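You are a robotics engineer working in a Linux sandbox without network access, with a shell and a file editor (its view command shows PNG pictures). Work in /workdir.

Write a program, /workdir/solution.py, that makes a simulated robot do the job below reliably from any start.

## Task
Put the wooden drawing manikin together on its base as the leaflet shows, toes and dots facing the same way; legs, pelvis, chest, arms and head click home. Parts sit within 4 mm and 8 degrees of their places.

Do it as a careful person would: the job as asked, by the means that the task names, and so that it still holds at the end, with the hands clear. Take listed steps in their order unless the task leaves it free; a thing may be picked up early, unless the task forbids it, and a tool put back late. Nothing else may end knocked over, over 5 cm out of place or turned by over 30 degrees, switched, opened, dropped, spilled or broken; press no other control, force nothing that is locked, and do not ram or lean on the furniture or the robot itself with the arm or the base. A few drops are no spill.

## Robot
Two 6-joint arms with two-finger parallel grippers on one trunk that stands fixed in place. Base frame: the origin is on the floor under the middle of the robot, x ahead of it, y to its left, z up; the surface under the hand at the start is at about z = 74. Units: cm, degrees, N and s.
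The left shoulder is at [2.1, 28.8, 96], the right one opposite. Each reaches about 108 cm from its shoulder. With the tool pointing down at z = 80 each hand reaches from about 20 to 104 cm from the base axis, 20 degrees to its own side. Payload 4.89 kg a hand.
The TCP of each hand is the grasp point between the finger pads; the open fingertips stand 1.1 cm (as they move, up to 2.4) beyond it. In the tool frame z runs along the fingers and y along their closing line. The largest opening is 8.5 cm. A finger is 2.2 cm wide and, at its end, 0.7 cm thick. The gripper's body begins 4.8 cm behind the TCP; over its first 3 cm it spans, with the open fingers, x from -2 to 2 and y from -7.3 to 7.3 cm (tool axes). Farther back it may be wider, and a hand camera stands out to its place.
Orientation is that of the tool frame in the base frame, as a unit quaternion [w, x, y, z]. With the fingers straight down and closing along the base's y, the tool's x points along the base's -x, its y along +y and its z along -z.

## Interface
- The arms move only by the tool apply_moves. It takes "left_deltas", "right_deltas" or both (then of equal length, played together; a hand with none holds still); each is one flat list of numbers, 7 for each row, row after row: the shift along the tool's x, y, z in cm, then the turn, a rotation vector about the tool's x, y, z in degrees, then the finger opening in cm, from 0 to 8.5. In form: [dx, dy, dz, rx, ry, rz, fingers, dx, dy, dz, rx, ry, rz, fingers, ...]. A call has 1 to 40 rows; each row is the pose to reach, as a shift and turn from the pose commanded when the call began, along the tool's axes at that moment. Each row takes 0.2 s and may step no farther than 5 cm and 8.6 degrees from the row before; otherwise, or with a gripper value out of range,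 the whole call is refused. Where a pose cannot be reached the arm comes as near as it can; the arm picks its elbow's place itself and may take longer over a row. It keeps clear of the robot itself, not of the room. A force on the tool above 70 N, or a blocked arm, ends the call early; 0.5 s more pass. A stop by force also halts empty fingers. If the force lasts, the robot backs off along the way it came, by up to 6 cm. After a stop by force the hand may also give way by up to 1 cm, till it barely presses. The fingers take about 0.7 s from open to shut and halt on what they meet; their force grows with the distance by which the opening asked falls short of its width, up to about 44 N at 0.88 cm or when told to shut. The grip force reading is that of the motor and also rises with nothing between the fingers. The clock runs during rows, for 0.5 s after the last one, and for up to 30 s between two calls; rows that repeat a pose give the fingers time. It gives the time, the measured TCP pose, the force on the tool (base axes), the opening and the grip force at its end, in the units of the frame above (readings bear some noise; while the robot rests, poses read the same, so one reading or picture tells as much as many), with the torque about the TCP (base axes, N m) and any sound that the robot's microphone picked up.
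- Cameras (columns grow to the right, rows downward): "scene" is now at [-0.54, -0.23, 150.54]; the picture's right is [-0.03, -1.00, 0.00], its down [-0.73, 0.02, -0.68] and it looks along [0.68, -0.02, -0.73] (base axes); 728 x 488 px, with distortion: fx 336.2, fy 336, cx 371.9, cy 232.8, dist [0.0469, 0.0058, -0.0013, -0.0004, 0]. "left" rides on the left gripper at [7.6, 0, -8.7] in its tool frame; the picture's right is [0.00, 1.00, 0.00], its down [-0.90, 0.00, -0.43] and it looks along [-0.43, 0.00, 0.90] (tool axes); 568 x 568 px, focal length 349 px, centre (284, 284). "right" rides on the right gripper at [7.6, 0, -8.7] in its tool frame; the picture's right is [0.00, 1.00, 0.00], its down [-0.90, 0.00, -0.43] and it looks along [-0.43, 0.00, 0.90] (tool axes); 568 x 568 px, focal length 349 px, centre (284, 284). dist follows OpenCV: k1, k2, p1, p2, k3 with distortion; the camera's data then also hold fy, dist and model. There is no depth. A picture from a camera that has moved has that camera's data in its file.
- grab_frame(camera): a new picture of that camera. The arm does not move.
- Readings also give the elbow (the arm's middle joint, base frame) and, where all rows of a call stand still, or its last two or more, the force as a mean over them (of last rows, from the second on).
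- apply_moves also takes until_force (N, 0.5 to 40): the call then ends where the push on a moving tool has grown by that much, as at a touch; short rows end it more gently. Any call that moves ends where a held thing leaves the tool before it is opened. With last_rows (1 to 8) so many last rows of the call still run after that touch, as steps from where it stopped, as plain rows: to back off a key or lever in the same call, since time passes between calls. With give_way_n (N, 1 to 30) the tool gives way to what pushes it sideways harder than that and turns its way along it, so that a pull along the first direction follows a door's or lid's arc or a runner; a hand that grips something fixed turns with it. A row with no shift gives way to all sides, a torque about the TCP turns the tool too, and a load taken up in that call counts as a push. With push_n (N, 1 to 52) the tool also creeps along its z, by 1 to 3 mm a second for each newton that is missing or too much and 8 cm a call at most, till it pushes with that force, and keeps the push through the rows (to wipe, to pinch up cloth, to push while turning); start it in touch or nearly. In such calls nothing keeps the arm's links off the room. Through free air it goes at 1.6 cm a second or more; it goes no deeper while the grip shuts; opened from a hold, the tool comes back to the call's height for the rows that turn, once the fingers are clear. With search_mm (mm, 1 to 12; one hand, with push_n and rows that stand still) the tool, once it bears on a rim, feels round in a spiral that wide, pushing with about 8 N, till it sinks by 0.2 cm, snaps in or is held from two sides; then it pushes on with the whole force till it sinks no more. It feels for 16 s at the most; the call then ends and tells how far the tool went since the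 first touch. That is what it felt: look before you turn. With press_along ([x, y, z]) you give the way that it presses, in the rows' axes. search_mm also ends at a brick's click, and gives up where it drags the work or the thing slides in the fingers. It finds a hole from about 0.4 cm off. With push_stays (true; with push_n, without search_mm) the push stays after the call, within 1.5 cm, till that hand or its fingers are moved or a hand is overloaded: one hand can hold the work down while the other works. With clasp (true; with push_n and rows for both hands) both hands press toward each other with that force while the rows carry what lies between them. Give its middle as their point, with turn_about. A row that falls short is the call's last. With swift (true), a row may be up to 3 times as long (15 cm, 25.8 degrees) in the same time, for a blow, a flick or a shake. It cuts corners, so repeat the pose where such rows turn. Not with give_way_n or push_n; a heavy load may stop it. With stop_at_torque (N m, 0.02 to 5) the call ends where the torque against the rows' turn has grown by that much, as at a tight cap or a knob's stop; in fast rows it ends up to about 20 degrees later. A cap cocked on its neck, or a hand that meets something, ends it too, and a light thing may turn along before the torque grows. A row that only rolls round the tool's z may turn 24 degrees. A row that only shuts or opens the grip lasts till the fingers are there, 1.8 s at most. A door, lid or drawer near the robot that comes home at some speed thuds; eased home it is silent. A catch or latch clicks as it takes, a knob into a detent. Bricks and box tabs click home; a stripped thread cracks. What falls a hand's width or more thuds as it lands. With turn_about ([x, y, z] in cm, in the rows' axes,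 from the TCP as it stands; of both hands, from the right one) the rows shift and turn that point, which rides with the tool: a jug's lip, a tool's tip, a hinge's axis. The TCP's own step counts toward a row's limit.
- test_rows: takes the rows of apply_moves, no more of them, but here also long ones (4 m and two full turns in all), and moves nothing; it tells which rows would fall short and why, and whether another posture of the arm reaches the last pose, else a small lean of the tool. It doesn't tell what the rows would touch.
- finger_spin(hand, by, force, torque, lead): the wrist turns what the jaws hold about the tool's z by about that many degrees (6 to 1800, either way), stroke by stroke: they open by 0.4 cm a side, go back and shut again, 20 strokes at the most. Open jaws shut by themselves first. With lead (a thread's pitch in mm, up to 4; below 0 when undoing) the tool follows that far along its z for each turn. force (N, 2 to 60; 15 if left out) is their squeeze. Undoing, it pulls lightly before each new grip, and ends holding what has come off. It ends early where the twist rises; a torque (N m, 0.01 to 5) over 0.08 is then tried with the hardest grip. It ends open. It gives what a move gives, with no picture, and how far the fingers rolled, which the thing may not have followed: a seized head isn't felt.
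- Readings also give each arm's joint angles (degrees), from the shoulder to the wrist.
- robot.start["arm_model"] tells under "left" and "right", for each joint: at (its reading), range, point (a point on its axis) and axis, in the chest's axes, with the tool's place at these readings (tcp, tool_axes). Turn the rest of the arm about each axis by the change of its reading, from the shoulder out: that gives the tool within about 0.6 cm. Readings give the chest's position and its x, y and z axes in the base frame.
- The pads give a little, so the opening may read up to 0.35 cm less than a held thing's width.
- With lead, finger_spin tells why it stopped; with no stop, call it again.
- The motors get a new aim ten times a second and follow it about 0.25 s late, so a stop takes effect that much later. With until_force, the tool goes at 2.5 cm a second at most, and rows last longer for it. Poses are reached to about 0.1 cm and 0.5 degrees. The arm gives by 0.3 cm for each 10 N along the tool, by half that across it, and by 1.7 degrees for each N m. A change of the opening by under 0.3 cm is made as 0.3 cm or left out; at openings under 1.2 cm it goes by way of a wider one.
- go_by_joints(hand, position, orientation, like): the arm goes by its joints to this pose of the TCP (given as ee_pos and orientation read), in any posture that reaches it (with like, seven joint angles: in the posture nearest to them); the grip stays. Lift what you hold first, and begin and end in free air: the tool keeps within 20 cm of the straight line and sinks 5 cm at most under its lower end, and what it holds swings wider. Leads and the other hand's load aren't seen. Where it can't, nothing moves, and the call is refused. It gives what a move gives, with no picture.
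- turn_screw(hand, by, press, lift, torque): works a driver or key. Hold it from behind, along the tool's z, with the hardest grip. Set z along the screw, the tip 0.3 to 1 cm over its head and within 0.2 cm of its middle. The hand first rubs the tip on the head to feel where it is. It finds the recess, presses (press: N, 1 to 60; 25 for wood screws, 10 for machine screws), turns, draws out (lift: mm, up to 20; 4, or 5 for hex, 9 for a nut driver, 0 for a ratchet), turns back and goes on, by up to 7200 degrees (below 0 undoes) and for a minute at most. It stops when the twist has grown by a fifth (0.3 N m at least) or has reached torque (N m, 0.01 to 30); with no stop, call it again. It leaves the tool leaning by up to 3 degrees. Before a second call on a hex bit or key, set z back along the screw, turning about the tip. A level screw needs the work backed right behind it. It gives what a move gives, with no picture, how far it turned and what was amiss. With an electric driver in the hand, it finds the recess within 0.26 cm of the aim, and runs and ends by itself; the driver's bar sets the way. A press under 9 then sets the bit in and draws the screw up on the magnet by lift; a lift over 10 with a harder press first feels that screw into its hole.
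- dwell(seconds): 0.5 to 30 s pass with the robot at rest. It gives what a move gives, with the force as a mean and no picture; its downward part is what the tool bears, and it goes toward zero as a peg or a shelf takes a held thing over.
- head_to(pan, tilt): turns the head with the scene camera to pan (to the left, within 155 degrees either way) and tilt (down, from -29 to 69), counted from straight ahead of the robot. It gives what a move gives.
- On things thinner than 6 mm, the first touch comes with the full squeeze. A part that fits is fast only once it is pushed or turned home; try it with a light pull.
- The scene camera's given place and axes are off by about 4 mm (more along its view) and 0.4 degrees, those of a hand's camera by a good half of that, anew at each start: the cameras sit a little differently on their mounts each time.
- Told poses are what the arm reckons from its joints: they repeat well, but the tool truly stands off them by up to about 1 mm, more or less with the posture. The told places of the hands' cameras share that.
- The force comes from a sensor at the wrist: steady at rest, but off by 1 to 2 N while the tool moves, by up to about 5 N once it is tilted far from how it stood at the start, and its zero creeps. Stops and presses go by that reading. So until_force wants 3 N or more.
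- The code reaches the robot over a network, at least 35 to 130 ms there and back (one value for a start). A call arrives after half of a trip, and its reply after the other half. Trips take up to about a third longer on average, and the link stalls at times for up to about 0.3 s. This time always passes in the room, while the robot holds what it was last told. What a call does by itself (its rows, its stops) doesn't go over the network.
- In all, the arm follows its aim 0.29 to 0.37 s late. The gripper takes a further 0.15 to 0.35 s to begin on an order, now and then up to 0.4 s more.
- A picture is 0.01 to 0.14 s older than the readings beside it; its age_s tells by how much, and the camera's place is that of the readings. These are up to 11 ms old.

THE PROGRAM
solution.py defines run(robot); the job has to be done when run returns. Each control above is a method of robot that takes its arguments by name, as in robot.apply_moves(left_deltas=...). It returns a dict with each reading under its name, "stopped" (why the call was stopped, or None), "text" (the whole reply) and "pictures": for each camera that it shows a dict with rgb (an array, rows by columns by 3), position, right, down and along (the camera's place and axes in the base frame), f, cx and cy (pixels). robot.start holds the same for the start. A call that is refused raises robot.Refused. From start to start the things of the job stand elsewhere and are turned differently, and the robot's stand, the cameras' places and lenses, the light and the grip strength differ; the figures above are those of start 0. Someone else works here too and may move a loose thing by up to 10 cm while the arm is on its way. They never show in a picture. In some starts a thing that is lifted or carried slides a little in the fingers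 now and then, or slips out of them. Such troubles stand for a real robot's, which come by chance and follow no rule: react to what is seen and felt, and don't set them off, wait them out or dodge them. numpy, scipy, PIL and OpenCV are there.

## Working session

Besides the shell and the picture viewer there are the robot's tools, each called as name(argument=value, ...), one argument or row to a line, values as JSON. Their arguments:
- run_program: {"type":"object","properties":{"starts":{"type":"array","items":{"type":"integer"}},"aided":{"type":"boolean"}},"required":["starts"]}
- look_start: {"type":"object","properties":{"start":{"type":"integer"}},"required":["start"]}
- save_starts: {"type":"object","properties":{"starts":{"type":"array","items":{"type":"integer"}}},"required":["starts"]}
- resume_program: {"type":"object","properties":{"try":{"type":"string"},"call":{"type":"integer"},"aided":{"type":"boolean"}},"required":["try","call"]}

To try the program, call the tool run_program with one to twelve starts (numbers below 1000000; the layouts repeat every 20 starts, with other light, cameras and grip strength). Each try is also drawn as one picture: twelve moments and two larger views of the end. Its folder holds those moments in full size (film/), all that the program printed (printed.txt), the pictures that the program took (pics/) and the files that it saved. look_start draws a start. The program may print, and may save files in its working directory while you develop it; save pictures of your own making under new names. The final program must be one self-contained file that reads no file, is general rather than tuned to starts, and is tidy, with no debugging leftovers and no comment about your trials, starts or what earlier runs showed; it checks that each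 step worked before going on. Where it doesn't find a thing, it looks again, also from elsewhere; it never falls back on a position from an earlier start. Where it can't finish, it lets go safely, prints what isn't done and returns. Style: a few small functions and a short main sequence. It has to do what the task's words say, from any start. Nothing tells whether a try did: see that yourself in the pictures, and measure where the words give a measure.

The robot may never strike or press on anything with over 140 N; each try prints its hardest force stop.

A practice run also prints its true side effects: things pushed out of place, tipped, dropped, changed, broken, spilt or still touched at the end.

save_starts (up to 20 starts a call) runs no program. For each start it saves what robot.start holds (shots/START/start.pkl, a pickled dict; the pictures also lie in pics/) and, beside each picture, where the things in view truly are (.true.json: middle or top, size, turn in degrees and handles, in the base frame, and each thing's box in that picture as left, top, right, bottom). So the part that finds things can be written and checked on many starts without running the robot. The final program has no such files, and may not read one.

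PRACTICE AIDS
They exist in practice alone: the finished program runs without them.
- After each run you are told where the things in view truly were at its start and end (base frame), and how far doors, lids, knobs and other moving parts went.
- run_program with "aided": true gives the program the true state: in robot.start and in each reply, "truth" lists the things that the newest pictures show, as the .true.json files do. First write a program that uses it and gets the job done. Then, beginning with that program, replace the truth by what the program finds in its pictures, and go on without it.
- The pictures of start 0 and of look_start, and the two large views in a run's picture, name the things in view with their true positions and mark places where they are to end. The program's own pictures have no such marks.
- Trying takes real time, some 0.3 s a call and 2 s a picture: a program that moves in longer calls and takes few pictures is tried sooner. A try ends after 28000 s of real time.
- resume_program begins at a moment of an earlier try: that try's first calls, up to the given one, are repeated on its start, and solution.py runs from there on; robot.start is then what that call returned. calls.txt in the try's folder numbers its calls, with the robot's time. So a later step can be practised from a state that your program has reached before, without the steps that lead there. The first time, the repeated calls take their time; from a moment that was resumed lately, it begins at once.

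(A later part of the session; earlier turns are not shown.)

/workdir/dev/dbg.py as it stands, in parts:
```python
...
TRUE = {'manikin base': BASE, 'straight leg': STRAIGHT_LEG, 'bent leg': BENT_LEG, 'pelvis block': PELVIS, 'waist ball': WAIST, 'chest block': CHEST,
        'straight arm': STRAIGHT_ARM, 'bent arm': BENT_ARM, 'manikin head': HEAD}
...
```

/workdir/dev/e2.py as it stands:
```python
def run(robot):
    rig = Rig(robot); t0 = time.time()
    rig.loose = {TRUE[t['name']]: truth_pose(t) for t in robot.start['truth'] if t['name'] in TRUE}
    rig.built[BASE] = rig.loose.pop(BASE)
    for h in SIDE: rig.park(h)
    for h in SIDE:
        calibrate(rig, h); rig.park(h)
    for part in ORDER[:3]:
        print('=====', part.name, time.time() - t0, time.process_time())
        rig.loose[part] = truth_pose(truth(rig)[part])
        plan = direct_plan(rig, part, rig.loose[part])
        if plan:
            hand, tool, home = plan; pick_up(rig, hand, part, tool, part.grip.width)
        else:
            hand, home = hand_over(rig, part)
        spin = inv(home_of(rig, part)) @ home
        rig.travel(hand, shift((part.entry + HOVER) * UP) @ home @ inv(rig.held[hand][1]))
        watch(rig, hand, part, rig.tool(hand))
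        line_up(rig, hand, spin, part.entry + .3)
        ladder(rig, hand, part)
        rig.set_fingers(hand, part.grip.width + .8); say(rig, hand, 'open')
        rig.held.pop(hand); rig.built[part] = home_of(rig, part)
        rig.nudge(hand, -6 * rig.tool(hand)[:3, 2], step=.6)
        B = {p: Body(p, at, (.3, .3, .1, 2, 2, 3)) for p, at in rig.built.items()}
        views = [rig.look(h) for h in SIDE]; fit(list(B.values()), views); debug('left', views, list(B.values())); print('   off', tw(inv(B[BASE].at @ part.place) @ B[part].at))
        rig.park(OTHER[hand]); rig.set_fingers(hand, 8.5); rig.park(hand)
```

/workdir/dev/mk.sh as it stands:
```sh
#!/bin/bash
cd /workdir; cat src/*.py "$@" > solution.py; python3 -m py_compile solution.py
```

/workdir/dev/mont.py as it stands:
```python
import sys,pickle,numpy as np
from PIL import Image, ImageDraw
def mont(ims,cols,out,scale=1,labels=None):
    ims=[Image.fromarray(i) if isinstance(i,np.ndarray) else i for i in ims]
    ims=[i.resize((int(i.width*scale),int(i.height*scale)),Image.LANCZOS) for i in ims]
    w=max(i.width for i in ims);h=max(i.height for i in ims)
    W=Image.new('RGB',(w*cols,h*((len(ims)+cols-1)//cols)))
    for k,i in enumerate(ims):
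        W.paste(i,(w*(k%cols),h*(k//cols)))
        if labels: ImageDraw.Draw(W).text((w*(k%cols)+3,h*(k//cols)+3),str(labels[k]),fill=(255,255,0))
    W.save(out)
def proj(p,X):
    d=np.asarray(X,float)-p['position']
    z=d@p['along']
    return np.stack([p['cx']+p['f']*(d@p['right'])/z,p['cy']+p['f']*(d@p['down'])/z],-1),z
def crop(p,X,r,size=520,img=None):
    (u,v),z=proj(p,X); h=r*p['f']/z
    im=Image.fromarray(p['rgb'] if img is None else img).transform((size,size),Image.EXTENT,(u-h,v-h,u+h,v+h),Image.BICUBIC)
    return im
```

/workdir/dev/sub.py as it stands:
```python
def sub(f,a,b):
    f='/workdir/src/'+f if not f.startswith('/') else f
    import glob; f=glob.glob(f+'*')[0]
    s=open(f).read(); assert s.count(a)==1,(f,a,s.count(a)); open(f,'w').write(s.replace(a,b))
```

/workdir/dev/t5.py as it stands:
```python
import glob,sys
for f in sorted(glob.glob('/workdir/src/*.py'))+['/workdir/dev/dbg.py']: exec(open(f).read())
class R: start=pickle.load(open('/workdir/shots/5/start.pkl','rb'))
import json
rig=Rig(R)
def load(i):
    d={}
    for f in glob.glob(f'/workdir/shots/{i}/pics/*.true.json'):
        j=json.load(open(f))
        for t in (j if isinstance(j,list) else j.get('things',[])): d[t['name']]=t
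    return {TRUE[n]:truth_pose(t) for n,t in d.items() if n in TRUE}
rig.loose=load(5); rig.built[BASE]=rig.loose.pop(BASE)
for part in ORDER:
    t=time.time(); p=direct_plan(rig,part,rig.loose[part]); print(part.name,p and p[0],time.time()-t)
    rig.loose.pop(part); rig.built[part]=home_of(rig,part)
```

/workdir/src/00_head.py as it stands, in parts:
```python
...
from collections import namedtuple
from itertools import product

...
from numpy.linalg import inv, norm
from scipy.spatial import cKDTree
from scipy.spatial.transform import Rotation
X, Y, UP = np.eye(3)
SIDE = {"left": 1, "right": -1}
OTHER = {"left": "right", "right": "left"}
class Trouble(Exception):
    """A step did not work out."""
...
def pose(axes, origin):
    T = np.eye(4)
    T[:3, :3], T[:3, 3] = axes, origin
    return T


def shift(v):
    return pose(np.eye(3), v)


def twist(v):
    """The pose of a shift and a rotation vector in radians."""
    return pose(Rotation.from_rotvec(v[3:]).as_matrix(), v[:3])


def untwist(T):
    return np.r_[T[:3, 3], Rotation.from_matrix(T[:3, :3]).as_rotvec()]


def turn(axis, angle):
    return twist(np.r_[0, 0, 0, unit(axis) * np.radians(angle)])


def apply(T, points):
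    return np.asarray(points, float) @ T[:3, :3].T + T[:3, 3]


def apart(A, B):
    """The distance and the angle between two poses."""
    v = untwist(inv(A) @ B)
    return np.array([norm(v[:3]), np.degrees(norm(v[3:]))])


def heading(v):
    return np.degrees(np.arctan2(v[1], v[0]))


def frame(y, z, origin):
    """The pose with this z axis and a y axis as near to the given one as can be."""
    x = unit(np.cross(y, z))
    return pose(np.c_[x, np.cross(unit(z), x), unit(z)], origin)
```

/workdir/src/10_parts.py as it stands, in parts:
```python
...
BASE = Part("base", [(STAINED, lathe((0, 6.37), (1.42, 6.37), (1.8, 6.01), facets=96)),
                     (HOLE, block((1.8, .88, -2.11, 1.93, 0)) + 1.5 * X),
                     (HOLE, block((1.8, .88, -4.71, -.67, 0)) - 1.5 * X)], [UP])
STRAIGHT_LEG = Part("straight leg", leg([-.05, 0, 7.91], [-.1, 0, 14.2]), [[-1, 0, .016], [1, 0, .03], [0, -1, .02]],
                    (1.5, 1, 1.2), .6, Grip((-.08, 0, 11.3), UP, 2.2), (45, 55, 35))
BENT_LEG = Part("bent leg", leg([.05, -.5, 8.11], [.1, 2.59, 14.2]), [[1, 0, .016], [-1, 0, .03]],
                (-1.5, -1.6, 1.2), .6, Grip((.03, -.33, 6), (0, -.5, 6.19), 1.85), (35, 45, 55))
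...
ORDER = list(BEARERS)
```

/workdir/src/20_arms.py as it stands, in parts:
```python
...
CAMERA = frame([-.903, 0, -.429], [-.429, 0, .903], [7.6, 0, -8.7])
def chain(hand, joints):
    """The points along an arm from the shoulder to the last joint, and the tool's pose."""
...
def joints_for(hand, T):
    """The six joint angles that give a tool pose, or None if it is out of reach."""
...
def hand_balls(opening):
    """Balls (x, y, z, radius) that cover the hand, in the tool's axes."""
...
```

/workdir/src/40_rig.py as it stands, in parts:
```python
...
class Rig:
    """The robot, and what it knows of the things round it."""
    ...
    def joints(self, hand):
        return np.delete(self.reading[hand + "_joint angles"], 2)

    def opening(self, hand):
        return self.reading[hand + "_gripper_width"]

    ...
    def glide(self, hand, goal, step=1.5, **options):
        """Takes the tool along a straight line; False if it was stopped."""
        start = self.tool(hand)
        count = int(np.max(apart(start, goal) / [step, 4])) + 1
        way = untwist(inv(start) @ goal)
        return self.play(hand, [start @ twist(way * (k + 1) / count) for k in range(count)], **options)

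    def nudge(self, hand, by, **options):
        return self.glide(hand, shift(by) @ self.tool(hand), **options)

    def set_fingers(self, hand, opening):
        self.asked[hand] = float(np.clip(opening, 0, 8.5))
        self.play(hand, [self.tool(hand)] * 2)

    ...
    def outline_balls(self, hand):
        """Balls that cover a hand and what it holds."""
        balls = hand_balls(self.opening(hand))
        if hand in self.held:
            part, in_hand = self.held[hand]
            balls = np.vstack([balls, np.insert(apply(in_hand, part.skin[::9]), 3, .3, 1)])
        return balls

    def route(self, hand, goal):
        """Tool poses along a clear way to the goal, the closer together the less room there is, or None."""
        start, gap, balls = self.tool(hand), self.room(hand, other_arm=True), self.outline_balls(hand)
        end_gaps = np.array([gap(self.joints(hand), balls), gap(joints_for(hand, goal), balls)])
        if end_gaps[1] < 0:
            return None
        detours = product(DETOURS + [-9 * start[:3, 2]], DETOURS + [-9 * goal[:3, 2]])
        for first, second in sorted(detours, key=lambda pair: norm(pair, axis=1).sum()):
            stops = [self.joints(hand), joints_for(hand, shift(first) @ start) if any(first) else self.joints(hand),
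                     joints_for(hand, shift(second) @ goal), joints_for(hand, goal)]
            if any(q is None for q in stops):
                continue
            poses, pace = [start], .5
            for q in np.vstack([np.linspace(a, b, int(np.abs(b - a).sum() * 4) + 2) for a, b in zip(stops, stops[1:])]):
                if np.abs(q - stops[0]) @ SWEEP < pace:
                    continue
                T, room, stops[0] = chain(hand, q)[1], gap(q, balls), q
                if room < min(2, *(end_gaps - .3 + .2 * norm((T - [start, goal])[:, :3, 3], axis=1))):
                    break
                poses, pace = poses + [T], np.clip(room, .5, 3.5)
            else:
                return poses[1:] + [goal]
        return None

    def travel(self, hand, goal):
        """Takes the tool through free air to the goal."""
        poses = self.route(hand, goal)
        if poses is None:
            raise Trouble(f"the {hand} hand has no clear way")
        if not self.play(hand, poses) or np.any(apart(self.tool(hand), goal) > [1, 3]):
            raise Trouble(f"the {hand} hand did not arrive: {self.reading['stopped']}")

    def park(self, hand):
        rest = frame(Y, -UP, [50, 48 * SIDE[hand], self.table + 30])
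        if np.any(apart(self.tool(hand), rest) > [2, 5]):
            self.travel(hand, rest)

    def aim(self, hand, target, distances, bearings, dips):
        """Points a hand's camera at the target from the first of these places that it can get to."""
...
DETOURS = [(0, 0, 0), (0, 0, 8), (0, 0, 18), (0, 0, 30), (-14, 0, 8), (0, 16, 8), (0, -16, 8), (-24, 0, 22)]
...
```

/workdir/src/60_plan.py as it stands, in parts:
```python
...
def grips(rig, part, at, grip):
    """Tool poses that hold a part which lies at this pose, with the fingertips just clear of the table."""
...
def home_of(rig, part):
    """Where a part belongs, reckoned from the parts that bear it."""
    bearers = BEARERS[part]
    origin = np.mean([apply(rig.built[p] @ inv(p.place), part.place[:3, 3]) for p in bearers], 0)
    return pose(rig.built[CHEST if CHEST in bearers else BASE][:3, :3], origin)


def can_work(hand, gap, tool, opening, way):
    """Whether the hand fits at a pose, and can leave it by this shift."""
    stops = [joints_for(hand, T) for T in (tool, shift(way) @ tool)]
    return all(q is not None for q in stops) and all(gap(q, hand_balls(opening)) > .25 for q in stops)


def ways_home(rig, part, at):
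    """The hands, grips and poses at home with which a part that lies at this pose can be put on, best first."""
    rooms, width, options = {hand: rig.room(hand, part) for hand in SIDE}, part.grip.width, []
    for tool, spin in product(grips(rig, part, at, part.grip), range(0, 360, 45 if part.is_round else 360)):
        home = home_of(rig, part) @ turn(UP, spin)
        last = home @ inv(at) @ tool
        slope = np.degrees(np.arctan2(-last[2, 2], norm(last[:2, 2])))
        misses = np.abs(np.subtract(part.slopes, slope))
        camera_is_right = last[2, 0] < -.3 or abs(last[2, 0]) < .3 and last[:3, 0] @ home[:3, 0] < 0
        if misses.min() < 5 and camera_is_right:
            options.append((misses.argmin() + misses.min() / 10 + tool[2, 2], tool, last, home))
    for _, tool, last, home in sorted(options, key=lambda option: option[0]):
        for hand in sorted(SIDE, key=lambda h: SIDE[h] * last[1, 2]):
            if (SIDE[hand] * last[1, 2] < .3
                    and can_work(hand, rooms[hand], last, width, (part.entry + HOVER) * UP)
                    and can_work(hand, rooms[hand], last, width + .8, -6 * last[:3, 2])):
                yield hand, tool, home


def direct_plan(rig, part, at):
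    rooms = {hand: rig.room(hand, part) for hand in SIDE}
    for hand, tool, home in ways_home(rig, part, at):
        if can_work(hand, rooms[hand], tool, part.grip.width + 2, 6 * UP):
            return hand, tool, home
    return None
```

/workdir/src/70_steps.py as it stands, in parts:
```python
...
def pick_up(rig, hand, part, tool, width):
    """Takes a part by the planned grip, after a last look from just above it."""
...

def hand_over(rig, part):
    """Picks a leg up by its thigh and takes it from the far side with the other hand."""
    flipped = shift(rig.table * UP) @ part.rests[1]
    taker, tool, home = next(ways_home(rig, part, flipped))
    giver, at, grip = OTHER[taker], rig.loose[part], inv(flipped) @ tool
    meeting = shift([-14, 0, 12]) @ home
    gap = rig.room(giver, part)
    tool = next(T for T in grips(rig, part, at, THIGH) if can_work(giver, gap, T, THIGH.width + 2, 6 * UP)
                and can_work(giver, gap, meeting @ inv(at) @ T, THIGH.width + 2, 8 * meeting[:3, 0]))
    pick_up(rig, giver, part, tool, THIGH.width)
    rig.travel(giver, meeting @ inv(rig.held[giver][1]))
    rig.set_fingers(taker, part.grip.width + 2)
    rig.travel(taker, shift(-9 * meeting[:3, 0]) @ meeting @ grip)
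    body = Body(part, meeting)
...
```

```bash
cd /workdir; python3 - <<'E'
import sys; sys.path.insert(0,'dev')
from sub import sub
s=open('src/40_rig.py').read()
a=s.index('    def route(self'); b=s.index('    def travel(self')
s=s[:a]+'''    def route(self, hand, goal):
        """Tool poses along a clear way to the goal, the closer together the less room there is, or None."""
        start, gap, balls = self.tool(hand), self.room(hand, other_arm=True), self.outline_balls(hand)
        end_gaps = np.array([gap(self.joints(hand), balls), gap(joints_for(hand, goal), balls)])

        def stretch(a, b):
            poses, share = [], 0
            while share < 1:
                T, room = chain(hand, a + share * (b - a))[1], gap(a + share * (b - a), balls)
                if room < min(2, *(end_gaps - .3 + .2 * norm((T - [start, goal])[:, :3, 3], axis=1))):
                    return None
                poses.append(T)
                length = 100 * np.max(apart(T, chain(hand, a + (share + .01) * (b - a))[1]) / [1, 1.8])
                share += np.clip(room, .5, 3.8) / max(length, .1)
            return poses

        detours = product(DETOURS + [-9 * start[:3, 2]], DETOURS + [-9 * goal[:3, 2]]) if end_gaps[1] > 0 else []
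        for first, second in sorted(detours, key=lambda pair: norm(pair, axis=1).sum()):
            stops = [joints_for(hand, shift(by) @ T) for by, T in ((first, start), (second, goal)) if any(by)]
            if all(q is not None for q in stops):
                stops = [self.joints(hand), *stops, joints_for(hand, goal)]
                stretches = list(takewhile(bool, map(stretch, stops, stops[1:])))
                if len(stretches) == len(stops) - 1:
                    return sum(stretches, [])[1:] + [goal]
        return None

'''+s[b:]
s=s[:s.index('SWEEP =')]
open('src/40_rig.py','w').write(s)
sub('00','import product','import product, takewhile')
s=open('src/60_plan.py').read()
s=s[:s.index('def direct_plan')].replace('yield hand, tool, home','yield hand, inv(at) @ tool, home')+'''def first_within_reach(rooms, ways, at, width):
    return next((way for way in ways if can_work(way[0], rooms[way[0]], at @ way[1], width + 2, 6 * UP)), None)


def free_spots(rig, part):
    """Poses on the table to which a part could be moved, the roomiest and nearest first."""
    at, things = rig.loose[part], {**rig.loose, **rig.built}
    middle = apply(at, part.middle) * [1, 1, 0]
    others = cKDTree(np.vstack([apply(T, p.skin)[:, :2] for p, T in things.items() if p is not part]))
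    spots = []
    for x, y, spin in product(range(56, 90, 3), range(-42, 43, 3), range(-180, 180, 30)):
        new = shift([x, y, 0]) @ turn(UP, spin) @ shift(-middle) @ at
        skin = apply(new, part.skin[::7])[:, :2]
        if np.all(rig.work_area.find_simplex(skin) >= 0):
            room = others.query(skin)[0].min()
            if room > 2:
                spots.append((norm([x, y, 0] - middle) / 20 + abs(spin) / 180 - min(room, 6), new))
    return [new for _, new in sorted(spots, key=lambda spot: spot[0])]
'''
open('src/60_plan.py','w').write(s)
sub('00','import cKDTree','import Delaunay, cKDTree')
sub('70','''    flipped = shift(rig.table * UP) @ part.rests[1]
    taker, tool, home = next(ways_home(rig, part, flipped))
    giver, at, grip = OTHER[taker], rig.loose[part], inv(flipped) @ tool
''','''    taker, grip, home = next(ways_home(rig, part, shift(rig.table * UP) @ part.rests[1]))
    giver, at = OTHER[taker], rig.loose[part]
''')
sub('70','''def hand_over(''','''def put_down(rig, hand, at):
    part, in_hand = rig.held[hand]
    rig.travel(hand, shift(3 * UP) @ at @ inv(in_hand))
    rig.nudge(hand, -3 * UP, step=.4, until_force=4)
    rig.set_fingers(hand, rig.opening(hand) + 2)
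    rig.loose[rig.held.pop(hand)[0]] = at
    rig.nudge(hand, 5 * UP)


def move_aside(rig, part, is_good):
    """Moves a loose part to a free spot that passes this test."""
    at, width, rooms = rig.loose[part], part.grip.width, {hand: rig.room(hand, part) for hand in SIDE}
    ways = [(hand, inv(at) @ tool) for tool in grips(rig, part, at, part.grip) for hand in SIDE
            if can_work(hand, rooms[hand], tool, width + 2, 6 * UP)]
    for new in filter(is_good, free_spots(rig, part)):
        way = first_within_reach(rooms, ways, new, width)
        if way:
            pick_up(rig, way[0], part, at @ way[1], width)
            put_down(rig, way[0], new)
            return rig.park(way[0])
    raise Trouble(f"the {part.name} can't be moved to a better spot")


def hand_over(''')
sub('/workdir/dev/e2.py','''        plan = direct_plan(rig, part, rig.loose[part])
        if plan:
            hand, tool, home = plan; pick_up(rig, hand, part, tool, part.grip.width)
''','''        ways = list(ways_home(rig, part, rig.loose[part])); rooms = {h: rig.room(h, part) for h in SIDE}
        if ways:
            best = lambda at: first_within_reach(rooms, ways, at, part.grip.width)
            if not best(rig.loose[part]): move_aside(rig, part, lambda at: first_within_reach(rooms, ways[:3], at, part.grip.width))
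            hand, grip, home = best(rig.loose[part]); pick_up(rig, hand, part, rig.loose[part] @ grip, part.grip.width)
''')
sub('/workdir/dev/e2.py','ORDER[:3]','ORDER')
sub('/workdir/dev/e2.py','''    rig.built[BASE] = rig.loose.pop(BASE)
''','''    rig.work_area = Delaunay(np.vstack([apply(at, p.skin[::5])[:, :2] for p, at in rig.loose.items()]))
    rig.built[BASE] = rig.loose.pop(BASE)
''')
E
dev/mk.sh dev/dbg.py dev/e2.py
```

```text
(no output)
```

run_program(
  starts=[25],
  aided=true,
)

```text
start 25: the program crashed; ended at 132 s after 61 calls; force stops 0; side effects: none; picture: runs/009_start25/film.png
truly, at the start (base frame, cm): manikin base middle [70.4, -1.5, 74.9], turned 162.0 degrees; waist ball middle [89.0, -18.6, 74.9], turned -89.0 degrees; straight leg middle [59.4, -24.5, 75.1], turned -89.0 degrees; bent leg middle [66.2, 24.2, 75.1], turned -88.0 degrees; pelvis block middle [79.3, -16.0, 75.1], turned 147.0 degrees; chest block middle [87.4, 16.6, 75.7], turned 127.0 degrees; straight arm middle [85.6, 25.8, 74.7], turned -88.0 degrees; bent arm middle [67.3, -22.2, 74.6], turned -88.0 degrees; manikin head middle [86.3, -3.2, 75.4], turned -158.0 degrees
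truly, at the end (base frame, cm): manikin base middle [70.4, -1.5, 74.9], turned 162.0 degrees; waist ball middle [89.0, -18.6, 74.9], turned -89.0 degrees; straight leg middle [69.1, -1.0, 83.1], turned 162.0 degrees; bent leg middle [66.2, 24.2, 75.1], turned -88.0 degrees; pelvis block middle [79.3, -16.0, 75.1], turned 147.0 degrees; chest block middle [87.4, 16.6, 75.7], turned 127.0 degrees; straight arm middle [85.6, 25.8, 74.7], turned -88.0 degrees; bent arm middle [67.3, -22.2, 74.6], turned -88.0 degrees; manikin head middle [86.3, -3.2, 75.4], turned -158.0 degrees; crayon box middle [68.0, 63.5, 74.8], turned 7.0 degrees; red mailer right inner wall middle [68.7, 72.6, 74.1], turned to 0.0 degrees (shut 90.0, open 0.0); nib box middle [79.0, 63.0, 74.8], turned -100.0 degrees; red mailer right front ear middle [61.1, 79.3, 74.1], turned to -0.0 degrees (shut 90.0, open 0.0); red mailer right wall top middle [68.7, 75.5, 74.1], turned to -0.0 degrees (shut 90.0, open 0.0)
truly, parts that move: red mailer right inner wall turns from 90 (shut) to 0 (open) degrees: 0 at the start, 0 to 0 on the way, 0 at the end; red mailer right front ear turns from 90 (shut) to 0 (open) degrees: -0 at the start, -0 to -0 on the way, -0 at the end; red mailer right wall top turns from 90 (shut) to 0 (open) degrees: -0 at the start, -0 to -0 on the way, -0 at the end
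  0.02  0.5   2.6  -7.9 ]
      base m=0.80 d=[ 0.09  0.01  0.01 -0.2   0.1   0.4 ]
      
   off [ 0.59  0.02  0.95  0.1  -2.4  -8.2 ]
5
      line up
      straight leg m=0.69 d=[-0.1   0.    0.05  0.2   0.3   7.4 ]
      base m=0.79 d=[-0.  -0.   0.  -0.1 -0.  -0.1]
      
   off [ 0.    0.06  0.04 -0.2  -0.2   7.3 ]
6
      line up
      straight leg m=0.69 d=[-0.01  0.03 -0.   -0.1   0.    0.3 ]
      base m=0.80 d=[0.   0.01 0.   0.1  0.   0.2 ]
      
   off [ 0.12 -0.03  0.02  0.   -0.2   0.5 ]
7
      line up
      straight leg m=0.66 d=[ 0.   -0.03  0.01  0.   -0.1  -0.1 ]
      base m=0.81 d=[ 0.   -0.02 -0.01  0.    0.1  -0.1 ]
      
   off [-0.11 -0.05  0.01 -0.2   0.4   0.1 ]
lined t 96.9 [70.22 -2.44 88.4 ] F [ 0.4 -0.9  0.9] T [0.09, -0.07, -0.03] w 2.07 g 32.2 stop  {}
touch h=0.13 t 99.6 [70.2  -2.45 87.71] F [ 0.2 -0.5  1.8] T [0.08, -0.08, -0.01] w 2.07 g 31.8 stop stopped in row 11  {}
press 8 h=0.13 t 101.3 [70.15 -2.44 87.71] F [ 0.8 -0.2  1.3] T [0.07, 0.02, 0.02] w 2.07 g 31.8 stop stopped in row 6 ( {}
press 10 h=0.13 t 103.7 [70.15 -2.42 87.71] F [ 1.1 -0.5  2.4] T [0.1, 0.02, 0.01] w 2.07 g 32.1 stop stopped in row 9 ( {}
press 12 h=0.13 t 106.3 [70.13 -2.42 87.7 ] F [ 0.8 -0.2  3. ] T [0.07, -0.01, 0.01] w 2.07 g 31.3 stop stopped in row 10  {}
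press 14 h=0.11 t 109.1 [70.1  -2.38 87.69] F [ 0.8 -0.8  3.6] T [0.07, -0.04, -0.01] w 2.07 g 31.6 stop stopped in row 11  {}
press 16 h=0.01 t 112.3 [70.08 -2.39 87.59] F [ 0.6 -0.7  0. ] T [0.03, -0.06, 0.01] w 2.07 g 31.6 stop stopped in row 13  {'heard': 'snap'}
open t 114.2 [70.08 -2.39 87.59] F [ 0.5 -0.3  1.3] T [0.03, -0.04, 0.02] w 3.04 g 0.0 stop  {}
8
      left
      base m=0.78 d=[-0.09  0.02 -0.01 -0.3  -0.1  -0.4 ]
      straight leg m=0.60 d=[-0.1   0.03 -0.01  0.2  -0.3  -0.6 ]
      
   off [-0.01 -0.03 -0.   -0.5  -0.   -0.2 ]
===== bent leg 109.83821034431458 3.058237146
Traceback (most recent call last):
  File "solution.py", line 800, in run
    hand, home = hand_over(rig, part)
                 ~~~~~~~~~^^^^^^^^^^^
  File "solution.py", line 686, in hand_over
    taker, grip, home = next(ways_home(rig, part, shift(rig.table * UP) @ part.rests[1]))
                        ~~~~^^^^^^^^^^^^^^^^^^^^^^^^^^^^^^^^^^^^^^^^^^^^^^^^^^^^^^^^^^^^^
StopIteration
```

```bash
cd /workdir; grep -v '^      ' runs/009_start25/printed.txt | cut -c1-170
```

```text
0 calibrate base m=0.85 d=[ 0.13  0.05 -0.03 -0.    0.    0.6 ] [ 0.01  0.21  0.41 -0.1   0.2  -0.3 ]
1 calibrate base m=0.92 d=[-0.1 -0.   0.1 -0.   0.  -0.4] [-0.13  0.02 -0.23  0.1   0.2  -0.1 ]
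===== straight leg 40.861788749694824 1.786653965
2 before grip straight leg m=0.83 d=[ 0.08 -0.09  0.01 -0.1   0.3   0.  ] 
gripped t 71.9 [ 60.52 -29.05  76.61] F [-0.3 -3.5 -0.5] T [0.63, 0.01, -0.1] w 2.07 g 31.4 stop  {}
3 lifted straight leg m=0.82 d=[-0.04 -0.04  0.02  0.3  -0.8  -0.3 ] 
4
   off [ 0.59  0.02  0.95  0.1  -2.4  -8.2 ]
5
   off [ 0.    0.06  0.04 -0.2  -0.2   7.3 ]
6
   off [ 0.12 -0.03  0.02  0.   -0.2   0.5 ]
7
   off [-0.11 -0.05  0.01 -0.2   0.4   0.1 ]
lined t 96.9 [70.22 -2.44 88.4 ] F [ 0.4 -0.9  0.9] T [0.09, -0.07, -0.03] w 2.07 g 32.2 stop  {}
touch h=0.13 t 99.6 [70.2  -2.45 87.71] F [ 0.2 -0.5  1.8] T [0.08, -0.08, -0.01] w 2.07 g 31.8 stop stopped in row 11  {}
press 8 h=0.13 t 101.3 [70.15 -2.44 87.71] F [ 0.8 -0.2  1.3] T [0.07, 0.02, 0.02] w 2.07 g 31.8 stop stopped in row 6 ( {}
press 10 h=0.13 t 103.7 [70.15 -2.42 87.71] F [ 1.1 -0.5  2.4] T [0.1, 0.02, 0.01] w 2.07 g 32.1 stop stopped in row 9 ( {}
press 12 h=0.13 t 106.3 [70.13 -2.42 87.7 ] F [ 0.8 -0.2  3. ] T [0.07, -0.01, 0.01] w 2.07 g 31.3 stop stopped in row 10  {}
press 14 h=0.11 t 109.1 [70.1  -2.38 87.69] F [ 0.8 -0.8  3.6] T [0.07, -0.04, -0.01] w 2.07 g 31.6 stop stopped in row 11  {}
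press 16 h=0.01 t 112.3 [70.08 -2.39 87.59] F [ 0.6 -0.7  0. ] T [0.03, -0.06, 0.01] w 2.07 g 31.6 stop stopped in row 13  {'heard': 'snap'}
open t 114.2 [70.08 -2.39 87.59] F [ 0.5 -0.3  1.3] T [0.03, -0.04, 0.02] w 3.04 g 0.0 stop  {}
8
   off [-0.01 -0.03 -0.   -0.5  -0.   -0.2 ]
===== bent leg 109.83821034431458 3.058237146
Traceback (most recent call last):
  File "solution.py", line 800, in run
    hand, home = hand_over(rig, part)
  File "solution.py", line 686, in hand_over
    taker, grip, home = next(ways_home(rig, part, shift(rig.table * UP) @ part.rests[1]))
StopIteration
```

```bash
cd /workdir; cat > dev/t6.py <<'E'
exec(open('/workdir/dev/t5.py').read().split('for part in ORDER')[0])
rig.built[STRAIGHT_LEG]=home_of(rig,STRAIGHT_LEG); part=BENT_LEG
at=shift(74*UP)@part.rests[1]; gap=rig.room('right',part)
for tool in grips(rig,part,at,part.grip):
    last=home_of(rig,part)@inv(at)@tool; sl=np.degrees(np.arctan2(-last[2,2],norm(last[:2,2])))
    if sl>25 and last[2,0]<0: print(round(sl),heading(last[:3,2]),[None if q is None else round(gap(q,hand_balls(2.65)),2) for q in (joints_for('right',shift(w)@last) for w in (0*UP,1.8*UP,-6*last[:3,2]))],joints_for('right',last))
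E
python3 dev/t6.py
cat > dev/e3.py <<'E'
def run(robot):
    rig = Rig(robot); h='right'; rig.asked[h]=0
    T=rig.tool(h); rng=np.random.default_rng(0)
    for k in range(6):
        G=shift(UP*.5)@T@twist(np.r_[rng.normal(0,.15,3),rng.normal(0,.01,3)])
        for j in range(5):
            A=rig.tool(h); rig.glide(h,G,step=.3); v=untwist(inv(G)@rig.tool(h)); print(k,j,v[:3],np.degrees(v[3:]))
        rig.reading=robot.dwell(seconds=1); v=untwist(inv(G)@rig.tool(h)); print('dwell',v[:3],np.degrees(v[3:]))
E
grep -n grab runs/009_start25/calls.txt | tr '\n' ' '; dev/mk.sh dev/dbg.py dev/e3.py
```

```text
27 164.18242815992173 [None, None, None] None
32 164.7105513848056 [None, None, None] None
37 165.2984933447465 [None, None, None] None
42 165.9676536591031 [None, None, None] None
47 166.74862463711008 [None, None, None] None
51 167.68715799570592 [None, None, None] None
56 168.85531445454615 [np.float64(1.61), np.float64(1.67), None] [  17.115   74.448   15.425   59.575   74.827 -147.495]
61 170.3739191186712 [np.float64(1.6), np.float64(1.61), None] [  17.897   68.109   27.688   69.974   77.212 -145.744]
66 172.4622368628918 [np.float64(1.61), np.float64(1.55), np.float64(3.76)] [  18.735   63.733   36.16    78.404   79.749 -144.124]
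71 175.56207180892824 [np.float64(1.61), np.float64(1.49), np.float64(3.31)] [  19.628   60.255   43.138   86.097   82.436 -142.642]
4:4 10.3 s grab_frame 6:6 14.5 s grab_frame 8:8 19.2 s grab_frame 11:11 28.1 s grab_frame 14:14 37.2 s grab_frame 16:16 41.6 s grab_frame 18:18 46.4 s grab_frame 21:21 55.3 s grab_frame 23:23 59.8 s grab_frame 26:26 66.2 s grab_frame 31:31 74.6 s grab_frame 35:35 90.2 s grab_frame 36:36 90.2 s grab_frame 38:38 92.3 s grab_frame 39:39 92.3 s grab_frame 41:41 94.0 s grab_frame 42:42 94.1 s grab_frame 44:44 95.5 s grab_frame 45:45 95.5 s grab_frame 55:55 117.5 s grab_frame 56:56 117.5 s grab_frame 61:61 131.6 s grab_frame 
```

resume_program(
  try="009_start25",
  call=43,
  aided=true,
)

```text
start 25: the program ran to its end; ended at 143 s after 36 calls; force stops 0; side effects: mk leg straight is still touched; picture: runs/010_start25/film.png
truly, at the start (base frame, cm): manikin base middle [70.4, -1.5, 74.9], turned 162.0 degrees; waist ball middle [89.0, -18.6, 74.9], turned -89.0 degrees; straight leg middle [59.4, -24.5, 75.1], turned -89.0 degrees; bent leg middle [66.2, 24.2, 75.1], turned -88.0 degrees; pelvis block middle [79.3, -16.0, 75.1], turned 147.0 degrees; chest block middle [87.4, 16.6, 75.7], turned 127.0 degrees; straight arm middle [85.6, 25.8, 74.7], turned -88.0 degrees; bent arm middle [67.3, -22.2, 74.6], turned -88.0 degrees; manikin head middle [86.3, -3.2, 75.4], turned -158.0 degrees
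truly, at the end (base frame, cm): manikin base middle [70.4, -1.5, 74.9], turned 162.0 degrees; waist ball middle [89.0, -18.6, 74.9], turned -89.0 degrees; straight leg middle [69.0, -0.9, 84.5], turned 162.0 degrees; bent leg middle [66.2, 24.2, 75.1], turned -88.0 degrees; pelvis block middle [79.3, -16.0, 75.1], turned 147.0 degrees; chest block middle [87.4, 16.6, 75.7], turned 127.0 degrees; straight arm middle [85.6, 25.8, 74.7], turned -88.0 degrees; bent arm middle [67.3, -22.2, 74.6], turned -88.0 degrees; manikin head middle [86.3, -3.2, 75.4], turned -158.0 degrees; leaflet middle [105.2, 10.4, 87.3], turned -89.0 degrees
truly, parts that move: red mailer right inner wall turns from 90 (shut) to 0 (open) degrees: 0 at the start, 0 to 0 on the way, 0 at the end; red mailer right front ear turns from 90 (shut) to 0 (open) degrees: -0 at the start, -0 to -0 on the way, -0 at the end; red mailer right wall top turns from 90 (shut) to 0 (open) degrees: -0 at the start, -0 to -0 on the way, -0 at the end
0 0 [ 0.001 -0.03   0.009] [ 0.033 -0.164  0.393]
0 1 [-0.005 -0.037  0.024] [-0.06   0.307 -0.207]
0 2 [ 0.053  0.059 -0.   ] [-0.203 -0.137 -0.03 ]
0 3 [ 0.008 -0.027  0.04 ] [ 0.064 -0.159  0.502]
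0 4 [-0.047 -0.006 -0.044] [ 0.341  0.02  -0.318]
dwell [-0.049 -0.015 -0.042] [ 0.341  0.02  -0.318]
1 0 [-0.014  0.024  0.019] [-0.212  0.27   0.121]
1 1 [-0.003  0.031  0.012] [ 0.134 -0.056 -0.194]
1 2 [-0.006  0.034  0.026] [ 0.134 -0.056 -0.194]
1 3 [ 0.012 -0.035 -0.044] [-0.212  0.27   0.121]
1 4 [ 0.042 -0.032 -0.038] [-0.008 -0.501 -0.019]
dwell [ 0.033 -0.029 -0.033] [-0.008 -0.501 -0.019]
2 0 [-0.013  0.019  0.02 ] [ 0.093  0.222 -0.08 ]
2 1 [0.005 0.016 0.032] [-0.175 -0.072 -0.005]
2 2 [0.005 0.016 0.032] [-0.175 -0.072 -0.005]
2 3 [-0.011 -0.063 -0.028] [0.355 0.229 0.435]
2 4 [-0.019  0.057 -0.012] [-0.157 -0.207  0.126]
dwell [-0.019  0.057 -0.012] [-0.157 -0.207  0.126]
3 0 [-0.004 -0.016  0.007] [-0.02   0.259 -0.414]
3 1 [ 0.017 -0.01   0.018] [ 0.074 -0.208  0.189]
3 2 [ 0.009 -0.019  0.011] [ 0.074 -0.208  0.189]
3 3 [-0.043 -0.008 -0.063] [ 0.106  0.35  -0.45 ]
3 4 [ 0.049 -0.016  0.033] [ 0.061 -0.105  0.074]
dwell [ 0.041 -0.025  0.027] [ 0.061 -0.105  0.074]
4 0 [-0.04   0.034 -0.004] [-0.225 -0.076 -0.034]
4 1 [ 0.042  0.004 -0.054] [-0.02 -0.11  0.28]
4 2 [-0.05   0.047 -0.009] [-0.083  0.368 -0.209]
4 3 [ 0.056 -0.073  0.078] [ 0.011 -0.105  0.389]
4 4 [-0.024  0.041 -0.002] [ 0.138 -0.293 -0.352]
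dwell [-0.016  0.038 -0.007] [ 0.138 -0.293 -0.352]
5 0 [-0.018  0.048 -0.026] [ 0.111  0.297 -0.223]
5 1 [-0.024 -0.059  0.013] [ 0.064 -0.161  0.299]
5 2 [ 0.019  0.03  -0.013] [-0.171 -0.135 -0.124]
5 3 [0.008 0.036 0.005] [0.346 0.271 0.2  ]
5 4 [-0.028 -0.049  0.062] [-0.171 -0.135 -0.124]
dwell [-0.028 -0.049  0.062] [-0.171 -0.135 -0.124]
```

```bash
cd /workdir
cat > dev/layouts.py <<'E'
exec(open('/workdir/dev/t5.py').read().split('for part in ORDER')[0])
from mont import mont
ims=[]
for i in range(10):
    S=pickle.load(open(f'/workdir/shots/{i}/start.pkl','rb')); p=S['pictures']['scene']
    ys,xs=np.meshgrid(np.arange(85,-65,-.3),np.arange(125,45,-.3)); P=np.stack([xs,ys,xs*0+74],-1)-p['position']
    c=P@np.array([p['right'],p['down'],p['along']]).T
    uv=cv2.projectPoints(c.reshape(-1,3),np.zeros(3),np.zeros(3),np.array([[p['f'],0,p['cx']],[0,p.get('fy',p['f']),p['cy']],[0,0,1]]),np.array(p['dist']))[0].reshape(*xs.shape,2)
    ims.append(cv2.remap(p['rgb'],uv.astype(np.float32),None,cv2.INTER_CUBIC))
    d={}
    for f in glob.glob(f'/workdir/shots/{i}/pics/*.true.json'):
        for t in json.load(open(f)): d[t['name']]=t
    print(i,[(n,t['centre'],t['yaw'],t['size']) for n,t in d.items() if n=='leaflet'],[(n,t['centre'][:2]) for n,t in d.items() if n not in TRUE and 'mailer' not in n and n!='leaflet'])
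mont(ims,3,'/workdir/pics/m.png',labels=range(10))
E
cd dev; python3 layouts.py
```

```text
Traceback (most recent call last):
  File "/workdir/dev/layouts.py", line 12, in <module>
    for t in json.load(open(f)): d[t['name']]=t
                                   ~^^^^^^^^
TypeError: string indices must be integers, not 'str'
```

View /workdir/pics/m.png

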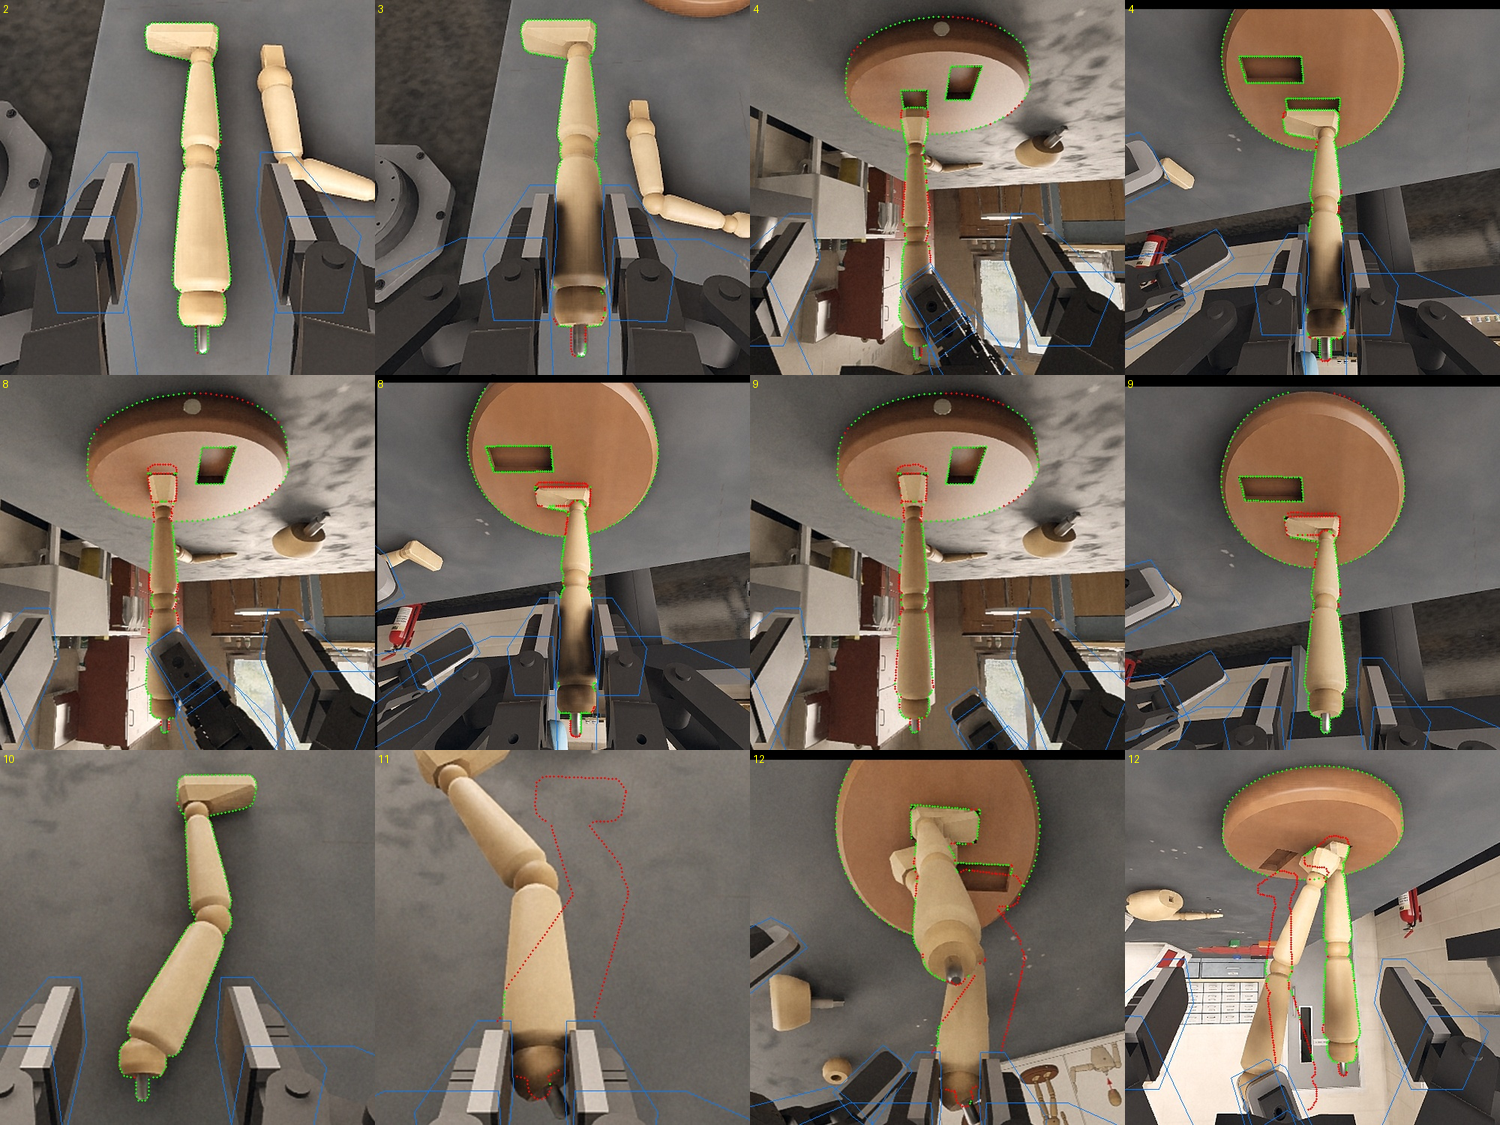

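```bash
cd /workdir; cat > dev/e4.py <<'E'
def run(robot):
    rig = Rig(robot); L = []
    for h in SIDE: rig.park(h)
    for h in SIDE:
        for x, y in ((76, 34), (80, 8)):
            rig.aim(h, [x, y * SIDE[h], 74], (42, 38), (0,), (78, 70))
            v = rig.look(h); L.append(dict(vars(v), rgb=v.rgb.astype(np.uint8)))
        if h == 'left': rig.park(h)
    pickle.dump(L, open('survey.pkl', 'wb'))
E
dev/mk.sh dev/dbg.py dev/e4.py; cat > dev/t6.py <<'E'
exec(open('/workdir/dev/t5.py').read().split('for part in ORDER')[0])
for x,y in ((76,34),(80,8),(86,8),(80,0)):
  for bearing,dip,dist in ((0,78,42),(0,70,42),(0,90,42),(180,102,42),(180,110,42),(180,90,42)):
    look = turn(UP, bearing) @ turn(Y, dip)
    goal = shift([x,y,74]) @ look @ shift(-dist * X) @ turn(Y, -13) @ frame(UP, X, 0) @ inv(CAMERA)
    print(x,y,bearing,dip,goal[:3,3],goal[:3,2],joints_for('left',goal))
E
python3 dev/t6.py
```

```text
76 34 0 78 [ 74.805  34.    106.328] [-0.007  0.    -1.   ] [-4.511 26.679 68.263 94.531 90.032 -4.511]
76 34 0 70 [ 70.317  34.    105.847] [ 0.132  0.    -0.991] [ -5.098  16.314  85.865 109.737  89.328  -5.054]
76 34 0 90 [ 81.552  34.    105.87 ] [-0.215  0.    -0.977] [-3.847 48.393 30.683 66.692 90.826 -3.757]
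76 34 180 102 [ 63.943  34.    104.019] [ 0.413 -0.    -0.911] None
76 34 180 110 [ 59.882  34.    102.049] [ 0.536 -0.    -0.844] None
76 34 180 90 [ 70.448  34.    105.87 ] [ 0.215 -0.    -0.977] None
80 8 0 78 [ 78.805   8.    106.328] [-0.007  0.    -1.   ] [15.399 45.878 36.782 82.263 89.891 15.399]
80 8 0 70 [ 74.317   8.    105.847] [ 0.132  0.    -0.991] [ 17.059  33.129  61.289 101.676  92.22   16.918]
80 8 0 90 [ 85.552   8.    105.87 ] [-0.215  0.    -0.977] None
80 8 180 102 [ 67.943   8.    104.019] [ 0.413 -0.    -0.911] [  20.743   20.228   90.276  133.502   98.417 -160.973]
80 8 180 110 [ 63.882   8.    102.049] [ 0.536 -0.    -0.844] [  23.366   16.363  103.191  149.789  102.273 -159.962]
80 8 180 90 [ 74.448   8.    105.87 ] [ 0.215 -0.    -0.977] [  17.506   30.98    66.33   109.163   93.707 -162.879]
86 8 0 78 [ 84.805   8.    106.328] [-0.007  0.    -1.   ] None
86 8 0 70 [ 80.317   8.    105.847] [ 0.132  0.    -0.991] [15.763 42.259 46.121 95.686 92.056 15.632]
86 8 0 90 [ 91.552   8.    105.87 ] [-0.215  0.    -0.977] None
86 8 180 102 [ 73.943   8.    104.019] [ 0.413 -0.    -0.911] [  18.899   26.937   80.549  130.725   97.693 -162.685]
86 8 180 110 [ 69.882   8.    102.049] [ 0.536 -0.    -0.844] [  21.093   22.482   94.668  147.791  101.122 -161.963]
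86 8 180 90 [ 80.448   8.    105.87 ] [ 0.215 -0.    -0.977] [  16.148   39.46    52.552  103.949   93.427 -164.21 ]
80 0 0 78 [ 78.805   0.    106.328] [-0.007  0.    -1.   ] [20.764 56.972 16.076 72.663 89.854 20.763]
80 0 0 70 [ 74.317   0.    105.847] [ 0.132  0.    -0.991] [22.862 39.788 50.272 97.058 92.941 22.682]
80 0 0 90 [ 85.552   0.    105.87 ] [-0.215  0.    -0.977] None
80 0 180 102 [ 67.943   0.    104.019] [ 0.413 -0.    -0.911] [  27.387   26.231   81.297  129.477  100.959 -154.745]
80 0 180 110 [ 63.882   0.    102.049] [ 0.536 -0.    -0.844] [  30.495   22.429   94.259  145.37   105.783 -153.565]
80 0 180 90 [ 74.448   0.    105.87 ] [ 0.215 -0.    -0.977] [  23.421   37.364   55.932  104.713   94.901 -157.069]
```

```bash
cd /workdir; sed -i 's/((76, 34), (80, 8))/((80, 34), (86, 10))/; s/(78, 70))/(72, 65))/' dev/e4.py; dev/mk.sh dev/dbg.py dev/e4.py
```

```text
(no output)
```

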